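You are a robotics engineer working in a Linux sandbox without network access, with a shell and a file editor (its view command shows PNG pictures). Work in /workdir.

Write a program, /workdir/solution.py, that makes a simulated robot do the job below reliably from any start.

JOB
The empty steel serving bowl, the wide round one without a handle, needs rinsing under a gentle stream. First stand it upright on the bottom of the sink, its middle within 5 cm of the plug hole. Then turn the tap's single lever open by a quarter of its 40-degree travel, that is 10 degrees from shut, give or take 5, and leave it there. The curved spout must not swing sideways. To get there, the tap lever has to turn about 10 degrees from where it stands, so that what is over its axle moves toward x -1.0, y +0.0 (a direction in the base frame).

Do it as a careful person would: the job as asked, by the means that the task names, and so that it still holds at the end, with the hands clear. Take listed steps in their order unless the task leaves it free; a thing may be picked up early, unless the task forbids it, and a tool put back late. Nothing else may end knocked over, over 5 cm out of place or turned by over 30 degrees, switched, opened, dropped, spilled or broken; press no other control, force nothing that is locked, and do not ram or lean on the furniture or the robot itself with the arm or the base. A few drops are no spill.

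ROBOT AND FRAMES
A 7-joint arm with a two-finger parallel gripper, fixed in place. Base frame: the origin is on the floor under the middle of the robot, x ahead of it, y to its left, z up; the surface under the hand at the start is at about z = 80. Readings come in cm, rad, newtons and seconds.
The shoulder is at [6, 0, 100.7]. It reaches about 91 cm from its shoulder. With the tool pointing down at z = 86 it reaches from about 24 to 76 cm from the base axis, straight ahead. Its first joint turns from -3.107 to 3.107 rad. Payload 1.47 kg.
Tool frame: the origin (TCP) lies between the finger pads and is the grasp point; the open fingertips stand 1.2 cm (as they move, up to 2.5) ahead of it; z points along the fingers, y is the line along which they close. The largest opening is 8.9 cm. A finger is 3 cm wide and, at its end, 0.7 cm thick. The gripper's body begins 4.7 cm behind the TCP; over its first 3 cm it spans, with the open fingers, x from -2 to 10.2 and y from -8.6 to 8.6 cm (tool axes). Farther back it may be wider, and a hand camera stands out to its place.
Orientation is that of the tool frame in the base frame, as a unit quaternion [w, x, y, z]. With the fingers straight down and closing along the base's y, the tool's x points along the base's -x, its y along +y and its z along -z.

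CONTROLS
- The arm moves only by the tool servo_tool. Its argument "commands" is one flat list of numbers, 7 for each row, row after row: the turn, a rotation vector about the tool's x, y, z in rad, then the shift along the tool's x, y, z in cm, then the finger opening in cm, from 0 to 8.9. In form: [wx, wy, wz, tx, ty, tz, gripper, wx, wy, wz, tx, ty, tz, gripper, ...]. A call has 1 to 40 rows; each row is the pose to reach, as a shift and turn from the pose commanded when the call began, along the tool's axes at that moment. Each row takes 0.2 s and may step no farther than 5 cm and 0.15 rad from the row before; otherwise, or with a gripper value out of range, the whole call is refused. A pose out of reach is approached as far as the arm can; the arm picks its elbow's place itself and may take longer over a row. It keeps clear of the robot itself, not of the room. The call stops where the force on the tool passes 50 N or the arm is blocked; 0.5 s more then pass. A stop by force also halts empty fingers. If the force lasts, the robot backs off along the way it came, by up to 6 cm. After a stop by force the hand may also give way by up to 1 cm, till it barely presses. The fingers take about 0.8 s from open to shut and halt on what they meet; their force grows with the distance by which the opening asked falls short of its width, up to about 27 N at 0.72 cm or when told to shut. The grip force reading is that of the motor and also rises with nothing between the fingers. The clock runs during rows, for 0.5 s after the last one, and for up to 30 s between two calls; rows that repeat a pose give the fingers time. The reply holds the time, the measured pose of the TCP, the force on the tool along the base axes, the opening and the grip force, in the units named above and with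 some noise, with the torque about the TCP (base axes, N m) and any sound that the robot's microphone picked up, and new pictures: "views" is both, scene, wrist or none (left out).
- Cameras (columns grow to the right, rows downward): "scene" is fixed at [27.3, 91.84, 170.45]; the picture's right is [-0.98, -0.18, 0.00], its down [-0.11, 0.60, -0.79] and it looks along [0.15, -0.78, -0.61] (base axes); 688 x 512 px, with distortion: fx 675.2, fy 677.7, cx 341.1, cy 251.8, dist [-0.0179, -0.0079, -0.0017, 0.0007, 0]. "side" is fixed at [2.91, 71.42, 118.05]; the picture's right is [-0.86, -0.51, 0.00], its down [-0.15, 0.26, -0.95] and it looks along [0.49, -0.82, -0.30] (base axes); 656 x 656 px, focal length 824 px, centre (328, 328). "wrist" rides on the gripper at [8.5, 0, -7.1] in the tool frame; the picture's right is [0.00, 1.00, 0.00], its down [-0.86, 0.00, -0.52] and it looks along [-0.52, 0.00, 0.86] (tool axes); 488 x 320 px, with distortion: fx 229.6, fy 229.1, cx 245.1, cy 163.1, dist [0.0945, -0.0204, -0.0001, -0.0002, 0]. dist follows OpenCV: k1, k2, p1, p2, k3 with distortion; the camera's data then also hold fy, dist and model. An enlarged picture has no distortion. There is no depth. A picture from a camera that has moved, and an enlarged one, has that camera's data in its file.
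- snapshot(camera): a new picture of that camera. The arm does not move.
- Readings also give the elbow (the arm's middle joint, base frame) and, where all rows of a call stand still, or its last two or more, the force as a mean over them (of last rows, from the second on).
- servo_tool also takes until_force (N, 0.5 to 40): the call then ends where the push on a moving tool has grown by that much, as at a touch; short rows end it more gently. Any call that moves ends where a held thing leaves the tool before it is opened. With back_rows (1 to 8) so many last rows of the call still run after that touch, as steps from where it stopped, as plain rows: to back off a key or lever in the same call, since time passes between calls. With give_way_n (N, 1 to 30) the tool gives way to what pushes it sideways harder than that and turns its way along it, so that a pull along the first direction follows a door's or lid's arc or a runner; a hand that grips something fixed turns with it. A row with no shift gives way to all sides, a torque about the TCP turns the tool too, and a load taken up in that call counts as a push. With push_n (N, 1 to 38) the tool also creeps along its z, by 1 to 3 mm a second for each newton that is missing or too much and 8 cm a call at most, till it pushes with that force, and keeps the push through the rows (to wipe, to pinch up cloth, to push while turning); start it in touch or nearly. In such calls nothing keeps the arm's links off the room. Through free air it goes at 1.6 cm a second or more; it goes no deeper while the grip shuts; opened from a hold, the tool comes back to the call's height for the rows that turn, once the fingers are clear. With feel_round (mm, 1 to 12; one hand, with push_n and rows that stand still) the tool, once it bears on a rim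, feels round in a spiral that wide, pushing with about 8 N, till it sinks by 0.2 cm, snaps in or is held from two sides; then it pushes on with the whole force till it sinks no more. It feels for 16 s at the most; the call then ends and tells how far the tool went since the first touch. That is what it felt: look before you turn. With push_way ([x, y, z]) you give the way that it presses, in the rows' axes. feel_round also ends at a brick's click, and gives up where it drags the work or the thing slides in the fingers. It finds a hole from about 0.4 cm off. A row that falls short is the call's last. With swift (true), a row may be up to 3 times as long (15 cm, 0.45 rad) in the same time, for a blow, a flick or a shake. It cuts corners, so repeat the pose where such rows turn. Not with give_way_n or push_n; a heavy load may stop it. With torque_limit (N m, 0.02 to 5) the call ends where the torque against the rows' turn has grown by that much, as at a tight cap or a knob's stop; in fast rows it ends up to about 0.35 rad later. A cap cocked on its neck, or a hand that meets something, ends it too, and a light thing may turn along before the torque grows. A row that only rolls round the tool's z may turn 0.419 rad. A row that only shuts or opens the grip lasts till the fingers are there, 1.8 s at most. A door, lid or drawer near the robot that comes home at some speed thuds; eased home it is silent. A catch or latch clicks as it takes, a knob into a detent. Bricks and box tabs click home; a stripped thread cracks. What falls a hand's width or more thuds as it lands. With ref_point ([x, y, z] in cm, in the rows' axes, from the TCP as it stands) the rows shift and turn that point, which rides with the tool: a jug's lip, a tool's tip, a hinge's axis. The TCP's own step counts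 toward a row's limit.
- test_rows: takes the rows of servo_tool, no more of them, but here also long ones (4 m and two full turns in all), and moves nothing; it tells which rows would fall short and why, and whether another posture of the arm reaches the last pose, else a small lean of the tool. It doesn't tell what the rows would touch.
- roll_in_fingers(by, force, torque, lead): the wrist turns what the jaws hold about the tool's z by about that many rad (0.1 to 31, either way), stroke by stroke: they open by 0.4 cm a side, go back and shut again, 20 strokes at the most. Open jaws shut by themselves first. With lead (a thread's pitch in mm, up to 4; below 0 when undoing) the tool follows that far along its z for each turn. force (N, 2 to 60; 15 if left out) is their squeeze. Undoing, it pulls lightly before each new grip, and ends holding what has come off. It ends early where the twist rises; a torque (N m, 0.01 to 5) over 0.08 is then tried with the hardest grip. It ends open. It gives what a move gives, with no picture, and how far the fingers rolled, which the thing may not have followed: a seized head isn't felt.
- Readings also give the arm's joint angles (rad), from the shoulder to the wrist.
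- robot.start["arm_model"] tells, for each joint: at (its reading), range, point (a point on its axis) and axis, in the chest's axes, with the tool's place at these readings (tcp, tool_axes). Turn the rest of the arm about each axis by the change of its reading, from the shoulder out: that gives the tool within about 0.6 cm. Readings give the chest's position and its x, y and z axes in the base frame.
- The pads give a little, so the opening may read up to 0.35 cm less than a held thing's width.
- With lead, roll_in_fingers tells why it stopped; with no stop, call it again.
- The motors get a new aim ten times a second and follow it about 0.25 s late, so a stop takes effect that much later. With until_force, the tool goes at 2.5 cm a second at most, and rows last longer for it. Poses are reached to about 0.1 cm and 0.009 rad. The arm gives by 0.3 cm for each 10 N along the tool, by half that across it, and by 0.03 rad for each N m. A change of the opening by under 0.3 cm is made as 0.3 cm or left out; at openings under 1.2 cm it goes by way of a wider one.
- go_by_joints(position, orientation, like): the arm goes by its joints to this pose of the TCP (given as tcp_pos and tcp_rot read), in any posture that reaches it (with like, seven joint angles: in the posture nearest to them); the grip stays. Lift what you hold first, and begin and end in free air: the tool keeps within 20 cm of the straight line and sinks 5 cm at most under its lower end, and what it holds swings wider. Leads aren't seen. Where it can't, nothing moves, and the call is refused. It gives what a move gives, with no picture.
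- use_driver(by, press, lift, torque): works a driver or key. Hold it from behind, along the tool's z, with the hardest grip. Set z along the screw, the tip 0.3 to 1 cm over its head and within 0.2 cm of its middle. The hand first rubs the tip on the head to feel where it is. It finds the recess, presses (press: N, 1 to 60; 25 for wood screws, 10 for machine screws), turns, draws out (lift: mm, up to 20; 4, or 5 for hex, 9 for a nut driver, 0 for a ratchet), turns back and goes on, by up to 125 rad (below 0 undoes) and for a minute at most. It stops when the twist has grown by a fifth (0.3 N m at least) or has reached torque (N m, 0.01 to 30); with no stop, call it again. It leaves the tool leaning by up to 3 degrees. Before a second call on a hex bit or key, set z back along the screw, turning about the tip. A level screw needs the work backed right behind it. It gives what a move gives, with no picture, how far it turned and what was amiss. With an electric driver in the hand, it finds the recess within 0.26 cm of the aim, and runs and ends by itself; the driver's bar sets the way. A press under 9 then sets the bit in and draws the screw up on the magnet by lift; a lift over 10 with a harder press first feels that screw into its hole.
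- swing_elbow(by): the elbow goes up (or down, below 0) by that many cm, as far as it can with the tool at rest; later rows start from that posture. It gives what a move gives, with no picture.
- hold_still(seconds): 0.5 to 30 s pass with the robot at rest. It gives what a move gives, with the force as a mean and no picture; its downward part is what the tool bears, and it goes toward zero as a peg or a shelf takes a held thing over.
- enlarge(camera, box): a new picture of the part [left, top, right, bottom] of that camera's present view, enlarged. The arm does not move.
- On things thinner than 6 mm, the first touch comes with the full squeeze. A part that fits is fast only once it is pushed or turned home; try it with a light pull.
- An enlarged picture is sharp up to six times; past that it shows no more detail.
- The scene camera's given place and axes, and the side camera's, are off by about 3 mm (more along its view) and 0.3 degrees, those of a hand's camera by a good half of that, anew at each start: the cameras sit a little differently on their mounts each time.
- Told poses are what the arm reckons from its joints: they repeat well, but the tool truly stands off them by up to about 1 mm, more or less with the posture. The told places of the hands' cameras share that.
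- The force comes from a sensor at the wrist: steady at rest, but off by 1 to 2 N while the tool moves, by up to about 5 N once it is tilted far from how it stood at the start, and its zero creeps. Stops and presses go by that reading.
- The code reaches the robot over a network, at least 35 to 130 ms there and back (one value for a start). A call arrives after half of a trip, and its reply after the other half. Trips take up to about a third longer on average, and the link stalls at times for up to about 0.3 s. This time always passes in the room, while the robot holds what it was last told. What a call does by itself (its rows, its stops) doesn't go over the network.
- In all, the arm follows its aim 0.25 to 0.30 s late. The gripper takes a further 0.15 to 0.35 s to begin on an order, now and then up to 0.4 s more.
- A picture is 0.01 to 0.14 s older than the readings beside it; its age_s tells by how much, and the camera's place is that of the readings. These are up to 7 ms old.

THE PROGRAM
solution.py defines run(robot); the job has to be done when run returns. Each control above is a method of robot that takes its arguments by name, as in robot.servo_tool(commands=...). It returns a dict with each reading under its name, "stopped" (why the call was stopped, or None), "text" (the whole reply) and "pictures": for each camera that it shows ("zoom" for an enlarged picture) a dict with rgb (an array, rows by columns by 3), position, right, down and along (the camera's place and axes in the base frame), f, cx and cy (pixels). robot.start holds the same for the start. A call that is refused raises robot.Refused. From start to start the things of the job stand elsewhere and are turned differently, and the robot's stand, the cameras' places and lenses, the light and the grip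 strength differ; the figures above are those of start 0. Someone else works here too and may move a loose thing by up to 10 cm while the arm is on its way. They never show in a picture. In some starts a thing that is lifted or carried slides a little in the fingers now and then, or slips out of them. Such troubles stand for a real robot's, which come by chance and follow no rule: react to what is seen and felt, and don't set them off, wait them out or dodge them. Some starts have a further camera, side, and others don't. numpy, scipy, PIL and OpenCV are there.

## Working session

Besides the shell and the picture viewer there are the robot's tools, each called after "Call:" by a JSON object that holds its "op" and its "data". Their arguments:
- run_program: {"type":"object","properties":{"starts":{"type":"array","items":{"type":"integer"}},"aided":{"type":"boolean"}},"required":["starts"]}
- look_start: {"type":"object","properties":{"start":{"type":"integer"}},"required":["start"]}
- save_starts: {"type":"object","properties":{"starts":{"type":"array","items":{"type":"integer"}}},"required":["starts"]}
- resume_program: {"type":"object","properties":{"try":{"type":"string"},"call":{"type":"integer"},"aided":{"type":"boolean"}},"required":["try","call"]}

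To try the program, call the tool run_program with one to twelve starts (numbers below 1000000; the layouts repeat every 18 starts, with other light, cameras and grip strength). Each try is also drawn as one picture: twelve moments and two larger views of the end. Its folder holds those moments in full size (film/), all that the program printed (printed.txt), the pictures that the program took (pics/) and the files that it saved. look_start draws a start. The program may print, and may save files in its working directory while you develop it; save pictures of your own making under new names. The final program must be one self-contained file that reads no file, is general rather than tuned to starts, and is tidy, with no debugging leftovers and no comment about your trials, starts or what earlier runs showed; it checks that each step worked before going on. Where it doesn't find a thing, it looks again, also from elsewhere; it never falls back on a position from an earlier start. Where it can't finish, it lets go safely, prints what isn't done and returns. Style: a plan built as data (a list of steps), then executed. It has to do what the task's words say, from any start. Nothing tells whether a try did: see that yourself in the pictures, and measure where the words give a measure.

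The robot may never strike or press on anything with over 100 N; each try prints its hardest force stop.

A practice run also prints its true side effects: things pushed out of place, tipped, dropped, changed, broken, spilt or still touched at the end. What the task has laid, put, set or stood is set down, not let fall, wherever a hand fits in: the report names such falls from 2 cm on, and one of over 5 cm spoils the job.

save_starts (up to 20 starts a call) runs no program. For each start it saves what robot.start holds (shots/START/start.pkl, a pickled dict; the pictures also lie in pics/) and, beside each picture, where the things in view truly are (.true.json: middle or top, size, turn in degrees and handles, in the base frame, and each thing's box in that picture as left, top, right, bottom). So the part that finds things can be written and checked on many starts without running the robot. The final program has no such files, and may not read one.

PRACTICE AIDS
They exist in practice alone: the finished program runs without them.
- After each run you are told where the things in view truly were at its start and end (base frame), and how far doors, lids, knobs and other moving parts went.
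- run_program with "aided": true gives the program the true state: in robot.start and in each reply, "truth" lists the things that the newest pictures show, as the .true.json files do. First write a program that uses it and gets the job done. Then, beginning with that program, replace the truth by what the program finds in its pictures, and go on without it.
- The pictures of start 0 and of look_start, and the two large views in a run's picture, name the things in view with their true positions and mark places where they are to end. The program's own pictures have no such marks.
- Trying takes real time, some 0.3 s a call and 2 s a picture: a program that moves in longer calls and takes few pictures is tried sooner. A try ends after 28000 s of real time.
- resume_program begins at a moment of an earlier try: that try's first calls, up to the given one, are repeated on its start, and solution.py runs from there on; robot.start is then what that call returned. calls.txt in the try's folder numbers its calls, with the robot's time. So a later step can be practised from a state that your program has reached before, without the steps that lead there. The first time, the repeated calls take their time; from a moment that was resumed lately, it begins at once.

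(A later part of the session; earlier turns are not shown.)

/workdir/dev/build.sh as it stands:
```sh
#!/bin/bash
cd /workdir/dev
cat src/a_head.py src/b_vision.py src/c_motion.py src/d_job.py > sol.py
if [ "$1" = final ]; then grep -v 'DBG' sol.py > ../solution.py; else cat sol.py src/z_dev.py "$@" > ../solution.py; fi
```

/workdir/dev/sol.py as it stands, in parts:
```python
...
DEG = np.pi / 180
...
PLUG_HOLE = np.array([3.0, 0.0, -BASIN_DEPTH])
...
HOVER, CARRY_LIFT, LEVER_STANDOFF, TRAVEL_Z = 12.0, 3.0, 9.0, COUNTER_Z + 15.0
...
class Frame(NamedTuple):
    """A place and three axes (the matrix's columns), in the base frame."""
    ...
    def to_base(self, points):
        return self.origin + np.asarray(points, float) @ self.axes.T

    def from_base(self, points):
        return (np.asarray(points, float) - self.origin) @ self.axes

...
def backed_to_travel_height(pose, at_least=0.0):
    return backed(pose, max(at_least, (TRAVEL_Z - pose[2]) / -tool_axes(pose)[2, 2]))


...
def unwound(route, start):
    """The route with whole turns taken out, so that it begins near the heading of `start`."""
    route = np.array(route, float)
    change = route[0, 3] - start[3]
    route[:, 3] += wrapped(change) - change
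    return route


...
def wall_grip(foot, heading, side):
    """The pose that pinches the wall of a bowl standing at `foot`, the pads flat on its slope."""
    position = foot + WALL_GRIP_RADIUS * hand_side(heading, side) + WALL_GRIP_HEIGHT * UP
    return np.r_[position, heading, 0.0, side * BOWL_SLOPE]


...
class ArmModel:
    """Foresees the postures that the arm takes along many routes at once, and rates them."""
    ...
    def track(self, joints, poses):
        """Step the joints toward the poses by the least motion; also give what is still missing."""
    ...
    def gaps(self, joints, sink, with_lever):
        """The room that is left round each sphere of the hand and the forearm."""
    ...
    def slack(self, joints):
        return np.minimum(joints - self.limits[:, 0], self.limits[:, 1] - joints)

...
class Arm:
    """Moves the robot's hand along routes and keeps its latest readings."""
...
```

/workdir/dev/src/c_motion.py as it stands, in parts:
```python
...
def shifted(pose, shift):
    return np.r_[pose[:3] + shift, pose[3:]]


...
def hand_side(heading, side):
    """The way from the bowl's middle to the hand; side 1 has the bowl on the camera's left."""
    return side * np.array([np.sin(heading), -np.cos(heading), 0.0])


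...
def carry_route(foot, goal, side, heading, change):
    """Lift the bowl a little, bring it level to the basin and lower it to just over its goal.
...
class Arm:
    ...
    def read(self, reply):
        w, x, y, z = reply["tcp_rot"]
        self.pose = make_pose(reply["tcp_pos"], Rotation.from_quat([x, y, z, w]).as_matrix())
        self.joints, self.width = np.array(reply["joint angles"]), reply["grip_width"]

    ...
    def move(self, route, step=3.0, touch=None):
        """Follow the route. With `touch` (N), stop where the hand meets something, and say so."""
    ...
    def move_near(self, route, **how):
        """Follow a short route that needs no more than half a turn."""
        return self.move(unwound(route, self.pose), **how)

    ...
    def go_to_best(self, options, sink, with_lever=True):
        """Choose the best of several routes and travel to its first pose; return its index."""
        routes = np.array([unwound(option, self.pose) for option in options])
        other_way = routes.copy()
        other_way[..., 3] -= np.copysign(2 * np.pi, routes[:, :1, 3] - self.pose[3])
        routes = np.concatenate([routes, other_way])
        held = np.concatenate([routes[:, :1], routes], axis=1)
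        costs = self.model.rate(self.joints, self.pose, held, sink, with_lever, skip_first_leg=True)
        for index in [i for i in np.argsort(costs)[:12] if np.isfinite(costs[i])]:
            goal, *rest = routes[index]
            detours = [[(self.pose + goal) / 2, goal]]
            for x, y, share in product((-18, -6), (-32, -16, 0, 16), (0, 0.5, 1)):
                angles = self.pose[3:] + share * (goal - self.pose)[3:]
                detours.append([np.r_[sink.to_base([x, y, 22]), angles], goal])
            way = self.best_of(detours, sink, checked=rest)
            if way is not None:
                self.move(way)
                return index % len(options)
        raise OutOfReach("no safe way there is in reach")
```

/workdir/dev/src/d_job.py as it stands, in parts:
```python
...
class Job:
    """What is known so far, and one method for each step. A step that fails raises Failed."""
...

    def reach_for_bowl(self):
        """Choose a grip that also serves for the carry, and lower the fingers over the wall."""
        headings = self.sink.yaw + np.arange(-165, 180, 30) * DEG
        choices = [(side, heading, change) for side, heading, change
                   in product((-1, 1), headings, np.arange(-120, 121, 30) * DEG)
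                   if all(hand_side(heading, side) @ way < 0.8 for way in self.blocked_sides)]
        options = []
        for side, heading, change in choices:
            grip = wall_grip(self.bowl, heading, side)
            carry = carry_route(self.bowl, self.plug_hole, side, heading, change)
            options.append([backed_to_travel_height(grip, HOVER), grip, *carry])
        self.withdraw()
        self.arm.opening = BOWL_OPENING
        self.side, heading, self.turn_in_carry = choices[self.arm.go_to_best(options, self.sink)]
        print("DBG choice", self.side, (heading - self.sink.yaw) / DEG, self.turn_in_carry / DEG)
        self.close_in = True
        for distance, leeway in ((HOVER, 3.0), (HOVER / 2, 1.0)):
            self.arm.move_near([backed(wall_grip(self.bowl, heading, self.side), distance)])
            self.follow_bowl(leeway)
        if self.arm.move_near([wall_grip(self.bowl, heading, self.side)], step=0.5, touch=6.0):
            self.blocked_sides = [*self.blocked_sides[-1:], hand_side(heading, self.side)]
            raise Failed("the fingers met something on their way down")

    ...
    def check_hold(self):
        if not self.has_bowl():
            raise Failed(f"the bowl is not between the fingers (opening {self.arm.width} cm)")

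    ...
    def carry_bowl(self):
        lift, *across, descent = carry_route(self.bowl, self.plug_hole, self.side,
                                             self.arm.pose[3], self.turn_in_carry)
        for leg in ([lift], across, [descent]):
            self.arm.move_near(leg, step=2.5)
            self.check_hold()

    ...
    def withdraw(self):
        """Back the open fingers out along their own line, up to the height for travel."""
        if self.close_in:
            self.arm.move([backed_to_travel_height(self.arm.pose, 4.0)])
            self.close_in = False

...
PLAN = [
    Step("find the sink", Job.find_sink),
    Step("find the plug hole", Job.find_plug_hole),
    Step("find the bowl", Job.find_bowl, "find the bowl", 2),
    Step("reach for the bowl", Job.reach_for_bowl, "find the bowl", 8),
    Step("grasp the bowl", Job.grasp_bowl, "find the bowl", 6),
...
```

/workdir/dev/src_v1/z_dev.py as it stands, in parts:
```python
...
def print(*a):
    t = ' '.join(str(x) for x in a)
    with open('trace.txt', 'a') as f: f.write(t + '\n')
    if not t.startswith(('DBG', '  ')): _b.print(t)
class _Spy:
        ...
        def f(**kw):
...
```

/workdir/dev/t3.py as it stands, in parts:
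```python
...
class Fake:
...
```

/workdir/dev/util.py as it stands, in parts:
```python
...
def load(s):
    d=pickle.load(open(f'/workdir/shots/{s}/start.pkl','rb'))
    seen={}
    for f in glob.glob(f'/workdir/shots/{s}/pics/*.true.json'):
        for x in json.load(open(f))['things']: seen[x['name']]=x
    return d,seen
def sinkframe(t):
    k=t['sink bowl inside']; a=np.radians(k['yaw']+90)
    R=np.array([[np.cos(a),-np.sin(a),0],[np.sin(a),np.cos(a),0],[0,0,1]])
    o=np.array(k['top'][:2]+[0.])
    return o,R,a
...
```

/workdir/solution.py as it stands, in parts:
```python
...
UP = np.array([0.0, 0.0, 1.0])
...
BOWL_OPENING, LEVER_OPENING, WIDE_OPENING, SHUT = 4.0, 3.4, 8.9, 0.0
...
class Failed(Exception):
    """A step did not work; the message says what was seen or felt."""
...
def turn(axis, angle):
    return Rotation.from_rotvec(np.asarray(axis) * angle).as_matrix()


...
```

```bash
cd /workdir/dev && cat > t6.py <<'E'
from t3 import *
s=int(sys.argv[1]); bowl=[float(x) for x in sys.argv[2:5]]
d,t=load(s); o,R,a=sinkframe(t); S=Frame(o+[0,0,80],R); m=ArmModel(d); arm=Arm(Fake(d,S))
foot=S.to_base(bowl); print('robot',S.from_base([0,0,80]))
for side in(-1,1):
  for h in np.arange(-165,180,30):
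    grip=wall_grip(foot,S.yaw+h*DEG,side); r=unwound([backed_to_travel_height(grip,HOVER),grip],arm.pose)
    q=np.array([arm.joints])
    for p in np.linspace(arm.pose,r[0],30): q,e=m.track(q,p[None])
    G=[];SL=[];E=[]
    for p in np.linspace(r[0],r[1],12): q,e=m.track(q,p[None]); G.append(m.gaps(q,S,True)[0]); SL.append(m.slack(q)[0]); E.append(e[0])
    G=np.min(G,0); SL=np.min(SL,0)
    print(side,h,'gap %.1f #%d'%(G.min(),G.argmin()),'slack %.2f j%d'%(SL.min(),SL.argmin()+1),'err %.4f'%max(E),G.round(1))
E
python3 t6.py 0 -9 -13 -17
```

```text
robot [-49.3  -8.1   0. ]
-1 -165 gap -12.8 #1 slack -2.64 j7 err 0.0000 [ -1.8 -12.8   0.5  -8.6  -1.8   0.3  -0.6  -3.6  -2.3   3.6   6.1   5.7  14.4  21.5  27.5]
-1 -135 gap -3.6 #7 slack -2.34 j7 err 0.0000 [ 0.4 -3.   1.8 -2.9 -0.2  6.2  3.5 -3.6 -1.2  3.7  6.6  6.3 14.8 21.5 24.6]
-1 -105 gap -0.8 #7 slack -2.08 j7 err 0.0000 [ 1.1  2.2  4.   1.6  2.7  4.4  8.1 -0.8  2.3  5.4  7.6  6.8 15.1 18.2 21.8]
-1 -75 gap -0.8 #5 slack -1.84 j7 err 0.0000 [ 1.1  4.2  5.7  3.2  4.2 -0.8  1.2  3.5  3.1  2.1  5.7  7.7 15.5 15.8 19.8]
-1 -45 gap -3.1 #3 slack -1.62 j7 err 0.0000 [ 1.1 -1.8  4.3 -3.1  0.8  4.8  2.8  0.9 -1.7 -2.7  4.7  6.7 13.2 15.  19.2]
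-1 -15 gap -0.6 #5 slack -1.40 j7 err 0.0268 [ 1.1  4.2  5.6  3.8  4.6 -0.6  3.5  1.1  4.   2.9  8.9  8.7 13.  16.2 20.3]
-1 15 gap -9.0 #5 slack -0.03 j7 err 0.0044 [ 1.1  1.7  3.5  1.1  2.2 -9.  -0.7  6.5  1.9  5.1  4.8  6.4 15.2 17.5 18.8]
-1 45 gap -9.0 #5 slack 0.16 j4 err 0.0350 [-0.1 -5.   1.3 -3.4 -0.7 -9.  -5.6  1.6 -1.6  3.6  4.5  6.  14.6 19.5 19. ]
-1 75 gap -12.8 #1 slack 0.02 j4 err 0.0024 [ -2.3 -12.8   0.   -8.6  -2.3  -9.   -5.6  -2.4  -2.3   1.6   3.6   3.8  12.4  18.7  20.6]
-1 105 gap -12.8 #1 slack 0.07 j4 err 0.2413 [ -2.3 -12.8  -0.   -8.6  -2.3  -9.   -2.   -6.2  -2.3   3.6   5.9   5.5  13.5  16.7  18.2]
-1 135 gap -12.8 #1 slack 0.27 j4 err 0.0020 [ -0.9 -12.8   1.3  -6.   -0.9  -9.   -3.1  -6.2  -2.1   3.6   6.7   6.5  15.4  17.6  19.3]
-1 165 gap -12.8 #1 slack 0.51 j4 err 0.0001 [ -1.8 -12.8   0.5  -8.6  -1.8  -9.   -3.1  -2.9  -2.3   3.6   6.9   6.4  15.3  19.9  21.9]
1 -165 gap -1.3 #7 slack -2.41 j7 err 0.0000 [ 1.1  3.5  1.7  2.2  1.1  5.   8.  -1.3  1.9  5.1  3.8  4.8  8.3  8.9 11.4]
1 -135 gap -6.2 #7 slack -1.81 j7 err 0.0000 [-0.1  1.3 -5.  -0.7 -3.4  5.7  3.  -6.2 -1.6  3.6  3.6  3.9  7.2  8.  10.7]
1 -105 gap -12.8 #2 slack -1.15 j7 err 0.0001 [ -2.3   0.  -12.8  -2.3  -8.6  -0.1  -1.1  -6.2  -2.3   1.6   4.4   4.    9.7  13.8  18.5]
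1 -75 gap -12.8 #2 slack -0.50 j7 err 0.0188 [ -2.3   0.  -12.8  -2.3  -8.6  -9.   -5.6  -3.   -2.3   3.6   7.2   6.8  15.7  16.6  19. ]
1 -45 gap -12.8 #2 slack 0.03 j7 err 0.0003 [ -0.9   1.3 -12.8  -0.9  -6.   -9.   -5.6  -3.6  -2.1   3.6   6.2   5.8  14.4  21.4  26.5]
1 -15 gap -12.8 #2 slack 0.43 j7 err 0.0000 [ -1.8   0.5 -12.8  -1.8  -8.6  -9.   -2.   -3.6  -2.3   3.6   6.1   5.7  14.5  21.8  26.4]
1 15 gap -12.8 #2 slack 0.69 j7 err 0.0000 [ -1.8   0.5 -12.8  -1.8  -8.6  -9.   -3.1  -1.9  -2.3   3.6   6.5   6.1  14.9  21.9  25. ]
1 45 gap -9.0 #5 slack 0.84 j4 err 0.0000 [ 0.4  1.8 -3.  -0.2 -2.9 -9.  -3.1  2.1 -1.2  3.7  6.9  6.5 15.2 19.6 22.5]
1 75 gap -9.0 #5 slack 0.90 j4 err 0.0000 [ 1.1  4.   2.2  2.7  1.6 -9.  -0.2  7.   2.3  5.4  8.   7.  15.5 16.4 19.7]
1 105 gap -0.1 #5 slack 0.89 j4 err 0.0000 [ 1.1  5.7  4.2  4.2  3.2 -0.1  4.   0.6  3.1  2.1  5.3  8.2 14.9 13.8 17.4]
1 135 gap -3.1 #4 slack 0.79 j4 err 0.0000 [ 1.1  4.3 -1.8  0.8 -3.1  5.3  2.3  1.4 -1.7 -2.7  4.6  6.8 12.7 12.9 16.5]
1 165 gap -1.0 #5 slack 0.62 j4 err 0.0001 [ 1.1  5.6  4.2  4.6  3.8 -1.   1.6  3.   4.   2.9  8.2  9.8 12.5 14.1 17.2]
```

```bash
cd /workdir/dev && sed -i 's/np.arange(-165, 180, 30) \* DEG/np.arange(-180, 180, 10) * DEG/' src/d_job.py && ./build.sh && cat > t7.py <<'E'
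from t3 import *
sol.print=lambda *a:None
def ok(s,bowl):
    d,t=load(s); o,R,a=sinkframe(t); S=Frame(o+[0,0,80],R); f=Fake(d,S); j=Job(f); j.sink=S; j.plug_hole=S.to_base(PLUG_HOLE)
    j.bowl=S.to_base(bowl); j.see_bowl=lambda p,near,*a:near
    try: j.reach_for_bowl(); j.carry_bowl(); return '%4.1f'%f.mingap
    except Failed: return '   -'
for s in map(int,sys.argv[1:]):
    print(s)
    for x in (11,7,3,-1,-5,-8,-11): print('%4d'%x,' '.join(ok(s,[x,y,-17]) for y in (10,5,0,-5,-9,-12,-15)),flush=True)
E
export OMP_NUM_THREADS=1 OPENBLAS_NUM_THREADS=1
(timeout 550 python3 t7.py 0 1 > o1.txt &  timeout 550 python3 t7.py 4 15 > o2.txt; wait); cat o1.txt o2.txt
```

```text
0
  11  1.8  2.3  1.8  2.7  3.9  2.3  0.7
   7  1.8  4.2  3.7  3.4  4.2  3.7  2.3
   3  4.2  4.2  4.2  4.2  4.2  4.2  2.8
  -1  4.0  4.2  4.2  3.4  3.0  3.2  3.1
  -5  2.1  3.4  4.2  3.4  2.1  2.1  2.1
  -8  1.3  2.8  4.2  3.4  1.3    -  0.8
 -11  0.9  2.8  3.3  3.1  1.3  0.9  1.8
1
  11    -  0.9  3.3  4.2  3.9  2.3  0.7
   7  3.5  3.7  3.6  3.4  4.2  3.5  2.3
   3  3.5  4.2  4.2  3.4  3.5  4.0  2.8
  -1  4.2  4.2  4.2  3.4  3.0  3.0  2.7
  -5  2.1  3.4  4.2  3.4  2.1  2.1  2.1
  -8  1.3  2.8  4.2  3.4  1.3    -  0.8
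 -11    -  1.9  3.3  3.1  1.3  1.0  1.6
4
  11  2.9  2.7  1.8  2.7  3.9  2.3  0.7
   7  4.2  3.4  3.6  3.4  3.9  3.7  2.3
   3  4.2  3.4  4.2  4.2  4.2  4.2  3.8
  -1  4.0  4.2  4.2  4.2  4.2  4.2  3.5
  -5  2.1  3.4  4.2  3.4  2.1  2.1  2.1
  -8  1.3  2.8  4.2  3.4  1.8    -  0.8
 -11    -  1.6  3.3  3.0  1.3  1.0  1.8
15
  11  2.8  2.7  3.3  2.7  3.9  2.3  0.7
   7  1.8  3.4  3.6  3.4  4.2  3.7  2.3
   3  4.2  3.4  4.2  4.2  4.2  4.2  3.8
  -1  4.1  4.2  4.2  4.2  4.2  4.2  3.5
  -5  2.1  3.4  4.2  3.4  2.1  2.1  2.1
  -8  1.3  3.4  4.2  3.4  1.8    -  0.8
 -11  1.3  3.1  3.3  3.1  1.3  0.7  1.8
```

```bash
cd /workdir/dev && python3 - <<'E'
p='src/d_job.py'; s=open(p).read()
old=s[s.index("    def reach_for_bowl"):s.index("        print(\"DBG choice\"")]
new='''    def go_to_bowl(self):
        """Choose a grip that also serves for the carry and go over it; give side, heading, turn."""
        self.withdraw()
        self.arm.opening = BOWL_OPENING
        for spacing in (15, 4):
            headings = self.sink.yaw + np.arange(-180, 180, spacing) * DEG
            choices = [(side, heading, change) for side, heading, change
                       in product((-1, 1), headings, np.arange(-120, 121, 30) * DEG)
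                       if all(hand_side(heading, side) @ way < 0.8 for way in self.blocked_sides)]
            options = []
            for side, heading, change in choices:
                grip = wall_grip(self.bowl, heading, side)
                carry = carry_route(self.bowl, self.plug_hole, side, heading, change)
                options.append([backed_to_travel_height(grip, HOVER), grip, *carry])
            with suppress(OutOfReach):
                return choices[self.arm.go_to_best(options, self.sink)]
        raise Failed("no safe grip on it is in reach")

    def reach_for_bowl(self):
        """Lower the open fingers over the bowl's wall, looking at it on the way."""
        self.side, heading, self.turn_in_carry = self.go_to_bowl()
'''
s=s.replace(old,new); open(p,'w').write(s)
p='src/c_motion.py'; s=open(p).read()
s=s.replace("np.argsort(costs)[:12]","np.argsort(costs)[:24]"); open(p,'w').write(s)
E
./build.sh; export OMP_NUM_THREADS=1 OPENBLAS_NUM_THREADS=1
(timeout 550 python3 t7.py 0 1 > o1.txt &  timeout 550 python3 t7.py 4 15 > o2.txt; wait); cat o1.txt o2.txt
cat > src/y_fault.py <<'E'


# dev only: make the bowl fall out of the fingers at a chosen place of the first carry
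_servo_state = {'done': False}
_carry = Job.carry_bowl
def _faulty(self):
    if _servo_state['done']: return _carry(self)
    _servo_state['done'] = True
    lift, *across, descent = carry_route(self.bowl, self.plug_hole, self.side, self.arm.pose[3], self.turn_in_carry)
    y0 = self.sink.from_base(self.bowl)[1]
    mode = int(abs(self.bowl[0]) * 1000) % 1000 / 1000
    want = FAULT_Y[int(abs(self.robot.start['tcp_pos'][0] * 100)) % len(FAULT_Y)]
    self.arm.move_near([lift], step=2.5)
    path = self.arm.path(unwound([*across, descent], self.arm.pose), 1.0)
    ys = np.array([self.sink.from_base(p[:3] - wall_grip(np.zeros(3), p[3], self.side)[:3])[1] for p in path])
    k = int(np.argmax(ys > want)) if (ys > want).any() else len(path) - 8
    print('FAULT at y', ys[k].round(1), 'z', path[k, 2].round(1))
    self.arm.move(path[:k + 1:2], step=2.5)
    self.arm.grip(2.5); self.arm.move([shifted(self.arm.pose, 1.0 * UP)]); self.arm.grip(SHUT)
    self.check_hold()
PLAN[5] = PLAN[5]._replace(action=_faulty)
FAULT_Y = [-30, -24, -19, -14, -8, 20]
E
./build.sh src/y_fault.py; tail -5 ../solution.py
```

```text
0
  11  0.7  1.8  1.8  2.7  3.2  2.3  1.5
   7  2.4  3.9  3.7  2.7  4.2  4.0  1.5
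   3  4.2  3.9  4.2  4.2  4.2  4.1  2.8
  -1  3.8  4.2  4.2  3.5  3.6  3.4  3.6
  -5  2.7  4.1  4.2  3.5  2.7  1.7  0.9
  -8  1.3  1.8  3.6  3.5  1.5  1.1  1.1
 -11  0.0  2.3  3.3  3.5  1.5  1.0  1.0
1
  11    -  0.9  3.3  2.7  3.2  2.3  1.5
   7  2.9  3.7  3.6  3.9  4.2  3.2  1.5
   3  4.2  4.2  4.2  3.9  3.2  4.0  2.8
  -1  3.9  4.2  4.2  3.5  3.1  3.1  2.8
  -5  2.7  4.1  4.2  3.5  2.1  1.7  1.0
  -8  1.3  1.8  3.6  3.5  1.5  1.1  1.1
 -11  0.9  1.5  3.3  3.5  1.5  1.0  1.5
4
  11  2.8  2.7  1.8  2.7  2.6  2.3  1.4
   7  4.2  3.9  3.6  4.2  4.2  3.9  1.5
   3  4.2  3.9  4.2  4.2  4.2  4.2  3.8
  -1  3.9  4.2  4.2  3.9  3.9  3.9  3.9
  -5  2.7  4.1  4.2  2.7  2.7  1.7  0.9
  -8  1.3  1.8  3.6  3.5  1.8  1.2  1.2
 -11    -  1.0  3.3  3.5  1.5  1.0  1.0
15
  11  0.7  2.7  3.3  2.7  2.6  2.3  1.4
   7  4.2  3.9  3.6  2.7  4.2  4.0  1.5
   3  4.2  3.9  4.2  4.2  4.2  4.2  3.8
  -1  3.8  4.2  4.2  3.9  3.9  3.9  3.9
  -5  2.7  4.1  4.2  3.5  2.7  1.7  0.9
  -8  1.3  3.5  3.6  3.5  1.8  1.2  1.2
 -11  0.8  3.5  3.3  3.5  1.5  1.0  1.0
    self.arm.move(path[:k + 1:2], step=2.5)
    self.arm.grip(2.5); self.arm.move([shifted(self.arm.pose, 1.0 * UP)]); self.arm.grip(SHUT)
    self.check_hold()
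PLAN[5] = PLAN[5]._replace(action=_faulty)
FAULT_Y = [-30, -24, -19, -14, -8, 20]
```

Call:
{"op": "run_program", "data": {"starts": [0,1,3,4,7,10,12,15], "aided": true}}

```text
start 0: the program ran to its end; ended at 96 s after 86 calls; force stops 0; side effects: serving bowl was dropped, not set down; picture: runs/007_start0/film.png
truly, at the start (base frame, cm): steel serving bowl middle [42.9, -32.9, 82.7], turned 41.0 degrees; sink bowl inside top [49.3, 8.1, 63.0], turned -90.0 degrees; tap lever middle [72.8, 2.1, 87.2], turned to 0.0 degrees (shut 0.0, open 40.0); tap spout middle [65.0, 8.1, 107.2], turned to 0.0 degrees (shut 0.0, open 60.0); tea towel middle [39.8, -55.5, 80.3], its own corners [[22.7, -44.6, 80.1], [22.9, -45.1, 80.3], [23.6, -45.0, 80.4], [24.0, -44.9, 80.6]], 26% lying open
truly, at the end (base frame, cm): steel serving bowl middle [48.2, 2.3, 65.7], turned 103.0 degrees; sink bowl inside top [49.3, 8.1, 63.0], turned -90.0 degrees; tap lever middle [72.8, 2.1, 87.2], turned to 0.0 degrees (shut 0.0, open 40.0); tap spout middle [65.0, 8.1, 107.2], turned to 0.0 degrees (shut 0.0, open 60.0); plug middle [72.2, 27.1, 81.6], turned -90.0 degrees
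truly, parts that move: tap lever turns from 0 (shut) to 40 (open) degrees: 0 at the start, 0 to 0 on the way, 0 at the end; tap spout turns from 0 (shut) to 60 (open) degrees: 0 at the start, 0 to 0 on the way, 0 at the end; sink unit cupboard door turns from 0 (shut) to 94 (open) degrees: 0 at the start, 0 to 0 on the way, 0 at the end; right sink unit sink cupboard door turns from 0 (shut) to 94 (open) degrees: 0 at the start, 0 to 0 on the way, 0 at the end
FAULT at y -1.5 z 76.2
Could not carry the bowl into the sink: the bowl is not between the fingers (opening 0.0 cm).
Could not grasp the bowl: the bowl is no longer where it was seen.
Could not grasp the bowl: the bowl is no longer where it was seen.
Could not grasp the bowl: the bowl is no longer where it was seen.
Could not grasp the bowl: the bowl is no longer where it was seen.
Could not grasp the bowl: the bowl is no longer where it was seen.
Could not grasp the bowl: the bowl is no longer where it was seen.
Not done: grasp the bowl; carry the bowl into the sink; set the bowl down; check the bowl's place; go to the lever; find the lever; turn the lever; measure the lever's angle; accept the lever's angle; clear the hand; check the bowl's place again.

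start 1: the program ran to its end; ended at 94 s after 71 calls; force stops 0; side effects: none; picture: runs/007_start1/film.png
truly, at the start (base frame, cm): steel serving bowl middle [26.3, -17.3, 82.7], turned -180.0 degrees; sink bowl inside top [49.3, 18.1, 63.0], turned -90.0 degrees; tap lever middle [72.8, 12.1, 87.2], turned to 0.0 degrees (shut 0.0, open 40.0); tap spout middle [65.0, 18.1, 107.2], turned to 0.0 degrees (shut 0.0, open 60.0); tea towel middle [39.8, -45.5, 80.3], its own corners [[22.7, -34.6, 80.1], [22.9, -35.1, 80.3], [23.6, -35.0, 80.4], [24.0, -34.9, 80.6]], 26% lying open; sponge middle [68.8, -41.6, 81.6]
truly, at the end (base frame, cm): steel serving bowl middle [52.3, 18.3, 65.7], turned 100.0 degrees; sink bowl inside top [49.3, 18.1, 63.0], turned -90.0 degrees; tap lever middle [72.5, 12.1, 87.2], turned to 10.2 degrees (shut 0.0, open 40.0); tap spout middle [65.0, 18.1, 107.2], turned to 0.0 degrees (shut 0.0, open 60.0); plug middle [72.2, 37.1, 81.6], turned -90.0 degrees
truly, parts that move: tap lever turns from 0 (shut) to 40 (open) degrees: 0 at the start, 0 to 10.2 on the way, 10.2 at the end; tap spout turns from 0 (shut) to 60 (open) degrees: 0 at the start, 0 to 0 on the way, 0 at the end; sink unit cupboard door turns from 0 (shut) to 94 (open) degrees: 0 at the start, 0 to 0 on the way, 0 at the end; right sink unit sink cupboard door turns from 0 (shut) to 94 (open) degrees: 0 at the start, 0 to 0 on the way, 0 at the end
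Could not reach for the bowl: the bowl is no longer where it was seen.
FAULT at y -29.7 z 86.6
Could not set the bowl down: the bowl did not come to stand at the height of the surface.
The bowl stands upright, 0.4 cm from the plug hole.
The lever stands 11.0 degrees open.
The bowl stands upright, 0.4 cm from the plug hole.
The job is done.

start 3: the program ran to its end; ended at 81 s after 65 calls; force stops 0; side effects: none; picture: runs/007_start3/film.png
truly, at the start (base frame, cm): steel serving bowl middle [19.2, -53.0, 82.7], turned -33.0 degrees; sink bowl inside top [47.7, -29.1, 63.0], turned -135.0 degrees; tap lever middle [60.1, -49.9, 87.2], turned to 0.0 degrees (shut 0.0, open 40.0); tap spout middle [58.8, -40.2, 107.2], turned to 0.0 degrees (shut 0.0, open 60.0)
truly, at the end (base frame, cm): steel serving bowl middle [49.7, -31.4, 65.7], turned 150.0 degrees; sink bowl inside top [47.7, -29.1, 63.0], turned -135.0 degrees; tap lever middle [59.8, -49.7, 87.2], turned to 10.1 degrees (shut 0.0, open 40.0); tap spout middle [58.8, -40.2, 107.2], turned to -0.0 degrees (shut 0.0, open 60.0)
truly, parts that move: tap lever turns from 0 (shut) to 40 (open) degrees: 0 at the start, 0 to 10.1 on the way, 10.1 at the end; tap spout turns from 0 (shut) to 60 (open) degrees: 0 at the start, 0 to 0 on the way, -0 at the end; sink unit cupboard door turns from 0 (shut) to 94 (open) degrees: 0 at the start, 0 to 0 on the way, 0 at the end; right sink unit sink cupboard door turns from 0 (shut) to 94 (open) degrees: 0 at the start, 0 to 0 on the way, 0 at the end
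Could not reach for the bowl: the bowl is no longer where it was seen.
FAULT at y -13.6 z 86.6
Could not carry the bowl into the sink: the bowl is not between the fingers (opening 0.0 cm).
The bowl stands upright, 0.1 cm from the plug hole.
The lever stands 10.0 degrees open.
The bowl stands upright, 0.1 cm from the plug hole.
The job is done.

start 4: the program ran to its end; ended at 76 s after 56 calls; force stops 0; side effects: none; picture: runs/007_start4/film.png
truly, at the start (base frame, cm): steel serving bowl middle [29.7, 1.6, 82.7], turned -102.0 degrees; sink bowl inside top [54.3, 38.1, 63.0], turned -90.0 degrees; tap lever middle [77.8, 32.2, 87.2], turned to 0.0 degrees (shut 0.0, open 40.0); tap spout middle [70.0, 38.1, 107.2], turned to 0.0 degrees (shut 0.0, open 60.0); tea towel middle [44.8, -25.4, 80.3], its own corners [[27.7, -14.6, 80.1], [27.9, -15.1, 80.3], [28.6, -15.0, 80.4], [29.1, -14.9, 80.6]], 26% lying open
truly, at the end (base frame, cm): steel serving bowl middle [57.1, 38.2, 65.7], turned 92.0 degrees; sink bowl inside top [54.3, 38.1, 63.0], turned -90.0 degrees; tap lever middle [77.5, 32.2, 87.2], turned to 8.8 degrees (shut 0.0, open 40.0); tap spout middle [70.0, 38.1, 107.2], turned to -0.0 degrees (shut 0.0, open 60.0)
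truly, parts that move: tap lever turns from 0 (shut) to 40 (open) degrees: 0 at the start, 0 to 8.8 on the way, 8.8 at the end; tap spout turns from 0 (shut) to 60 (open) degrees: 0 at the start, 0 to 0 on the way, -0 at the end; sink unit cupboard door turns from 0 (shut) to 94 (open) degrees: 0 at the start, 0 to 0 on the way, 0 at the end; right sink unit sink cupboard door turns from 0 (shut) to 94 (open) degrees: 0 at the start, 0 to 0 on the way, 0 at the end
FAULT at y -13.8 z 86.6
Could not carry the bowl into the sink: the bowl is not between the fingers (opening 0.0 cm).
The bowl stands upright, 0.3 cm from the plug hole.
The lever stands 10.0 degrees open.
The bowl stands upright, 0.4 cm from the plug hole.
The job is done.

start 7: the program ran to its end; ended at 82 s after 56 calls; force stops 0; side effects: none; picture: runs/007_start7/film.png
truly, at the start (base frame, cm): steel serving bowl middle [1.7, -44.1, 82.7], turned 166.0 degrees; sink bowl inside top [40.6, -29.1, 63.0], turned -135.0 degrees; tap lever middle [53.0, -49.9, 87.2], turned to 0.0 degrees (shut 0.0, open 40.0); tap spout middle [51.7, -40.2, 107.2], turned to 0.0 degrees (shut 0.0, open 60.0)
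truly, at the end (base frame, cm): steel serving bowl middle [42.6, -31.6, 65.7], turned 158.0 degrees; sink bowl inside top [40.6, -29.1, 63.0], turned -135.0 degrees; tap lever middle [52.8, -49.7, 87.2], turned to 10.4 degrees (shut 0.0, open 40.0); tap spout middle [51.7, -40.2, 107.2], turned to -0.0 degrees (shut 0.0, open 60.0)
truly, parts that move: tap lever turns from 0 (shut) to 40 (open) degrees: 0 at the start, 0 to 10.4 on the way, 10.4 at the end; tap spout turns from 0 (shut) to 60 (open) degrees: 0 at the start, 0 to 0 on the way, -0 at the end; sink unit cupboard door turns from 0 (shut) to 94 (open) degrees: 0 at the start, 0 to 0 on the way, 0 at the end; right sink unit sink cupboard door turns from 0 (shut) to 94 (open) degrees: 0 at the start, 0 to 0 on the way, 0 at the end
FAULT at y -18.6 z 86.6
Could not carry the bowl into the sink: the bowl is not between the fingers (opening 0.0 cm).
The bowl stands upright, 0.3 cm from the plug hole.
The lever stands 10.0 degrees open.
The bowl stands upright, 0.3 cm from the plug hole.
The job is done.

start 10: the program ran to its end; ended at 138 s after 101 calls; force stops 0; side effects: none; picture: runs/007_start10/film.png
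truly, at the start (base frame, cm): steel serving bowl middle [70.1, -32.4, 82.7], turned 29.0 degrees; sink bowl inside top [54.3, 8.1, 63.0], turned -90.0 degrees; tap lever middle [77.8, 2.1, 87.2], turned to 0.0 degrees (shut 0.0, open 40.0); tap spout middle [70.0, 8.1, 107.2], turned to 0.0 degrees (shut 0.0, open 60.0)
truly, at the end (base frame, cm): steel serving bowl middle [57.0, 8.3, 65.7], turned -106.0 degrees; sink bowl inside top [54.3, 8.1, 63.0], turned -90.0 degrees; tap lever middle [77.5, 2.1, 87.2], turned to 10.0 degrees (shut 0.0, open 40.0); tap spout middle [70.0, 8.1, 107.2], turned to -0.0 degrees (shut 0.0, open 60.0)
truly, parts that move: tap lever turns from 0 (shut) to 40 (open) degrees: 0 at the start, 0 to 10 on the way, 10 at the end; tap spout turns from 0 (shut) to 60 (open) degrees: 0 at the start, 0 to 0 on the way, -0 at the end; right sink unit sink cupboard door turns from 0 (shut) to 94 (open) degrees: 0 at the start, 0 to 0 on the way, 0 at the end; left sink unit sink cupboard door turns from 0 (shut) to 94 (open) degrees: 0 at the start, 0 to 0 on the way, 0 at the end
FAULT at y -7.0 z 86.6
Could not carry the bowl into the sink: the bowl is not between the fingers (opening 0.0 cm).
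Could not grasp the bowl: the bowl is no longer where it was seen.
Could not grasp the bowl: the bowl is no longer where it was seen.
Could not grasp the bowl: the bowl is no longer where it was seen.
The bowl stands upright, 0.3 cm from the plug hole.
The lever stands 10.0 degrees open.
The bowl stands upright, 0.3 cm from the plug hole.
The job is done.

start 12: the program ran to its end; ended at 83 s after 57 calls; force stops 0; side effects: none; picture: runs/007_start12/film.png
truly, at the start (base frame, cm): steel serving bowl middle [34.1, -23.4, 82.7], turned -143.0 degrees; sink bowl inside top [49.3, 18.1, 63.0], turned -90.0 degrees; tap lever middle [72.8, 12.1, 87.2], turned to 0.0 degrees (shut 0.0, open 40.0); tap spout middle [65.0, 18.1, 107.2], turned to 0.0 degrees (shut 0.0, open 60.0); tea towel middle [39.8, -45.5, 80.3], its own corners [[22.7, -34.6, 80.1], [22.9, -35.1, 80.3], [23.6, -35.0, 80.4], [24.0, -34.9, 80.6]], 26% lying open
truly, at the end (base frame, cm): steel serving bowl middle [52.6, 18.0, 65.7], turned -101.0 degrees; sink bowl inside top [49.3, 18.1, 63.0], turned -90.0 degrees; tap lever middle [72.5, 12.1, 87.2], turned to 10.2 degrees (shut 0.0, open 40.0); tap spout middle [65.0, 18.1, 107.2], turned to -0.0 degrees (shut 0.0, open 60.0)
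truly, parts that move: tap lever turns from 0 (shut) to 40 (open) degrees: 0 at the start, 0 to 10.2 on the way, 10.2 at the end; tap spout turns from 0 (shut) to 60 (open) degrees: 0 at the start, 0 to 0 on the way, -0 at the end; sink unit cupboard door turns from 0 (shut) to 94 (open) degrees: 0 at the start, 0 to 0 on the way, 0 at the end; right sink unit sink cupboard door turns from 0 (shut) to 94 (open) degrees: 0 at the start, 0 to 0 on the way, 0 at the end; left sink unit sink cupboard door turns from 0 (shut) to 94 (open) degrees: 0 at the start, 0 to 0 on the way, 0 at the end
FAULT at y -13.9 z 86.6
Could not carry the bowl into the sink: the bowl is not between the fingers (opening 0.0 cm).
The bowl stands upright, 0.2 cm from the plug hole.
The lever stands 9.5 degrees open.
The bowl stands upright, 0.1 cm from the plug hole.
The job is done.

start 15: the program ran to its end; ended at 96 s after 86 calls; force stops 0; side effects: none; picture: runs/007_start15/film.png
truly, at the start (base frame, cm): steel serving bowl middle [25.2, -19.0, 82.7], turned -44.0 degrees; sink bowl inside top [49.3, 18.1, 63.0], turned -90.0 degrees; tap lever middle [72.8, 12.1, 87.2], turned to 0.0 degrees (shut 0.0, open 40.0); tap spout middle [65.0, 18.1, 107.2], turned to 0.0 degrees (shut 0.0, open 60.0)
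truly, at the end (base frame, cm): steel serving bowl middle [48.9, 9.3, 65.7], turned 174.0 degrees; sink bowl inside top [49.3, 18.1, 63.0], turned -90.0 degrees; tap lever middle [72.8, 12.1, 87.2], turned to 0.0 degrees (shut 0.0, open 40.0); tap spout middle [65.0, 18.1, 107.2], turned to 0.0 degrees (shut 0.0, open 60.0); plug middle [72.2, 37.1, 81.6], turned -90.0 degrees
truly, parts that move: tap lever turns from 0 (shut) to 40 (open) degrees: 0 at the start, 0 to 0 on the way, 0 at the end; tap spout turns from 0 (shut) to 60 (open) degrees: 0 at the start, 0 to 0 on the way, 0 at the end; sink unit cupboard door turns from 0 (shut) to 94 (open) degrees: 0 at the start, 0 to 0 on the way, 0 at the end; right sink unit sink cupboard door turns from 0 (shut) to 94 (open) degrees: 0 at the start, 0 to 0 on the way, 0 at the end
FAULT at y -1.6 z 76.2
Could not carry the bowl into the sink: the bowl is not between the fingers (opening 0.0 cm).
Could not grasp the bowl: the bowl is no longer where it was seen.
Could not grasp the bowl: the bowl is no longer where it was seen.
Could not grasp the bowl: the bowl is no longer where it was seen.
Could not grasp the bowl: the bowl is no longer where it was seen.
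Could not grasp the bowl: the bowl is no longer where it was seen.
Could not grasp the bowl: the bowl is no longer where it was seen.
Not done: grasp the bowl; carry the bowl into the sink; set the bowl down; check the bowl's place; go to the lever; find the lever; turn the lever; measure the lever's angle; accept the lever's angle; clear the hand; check the bowl's place again.
```

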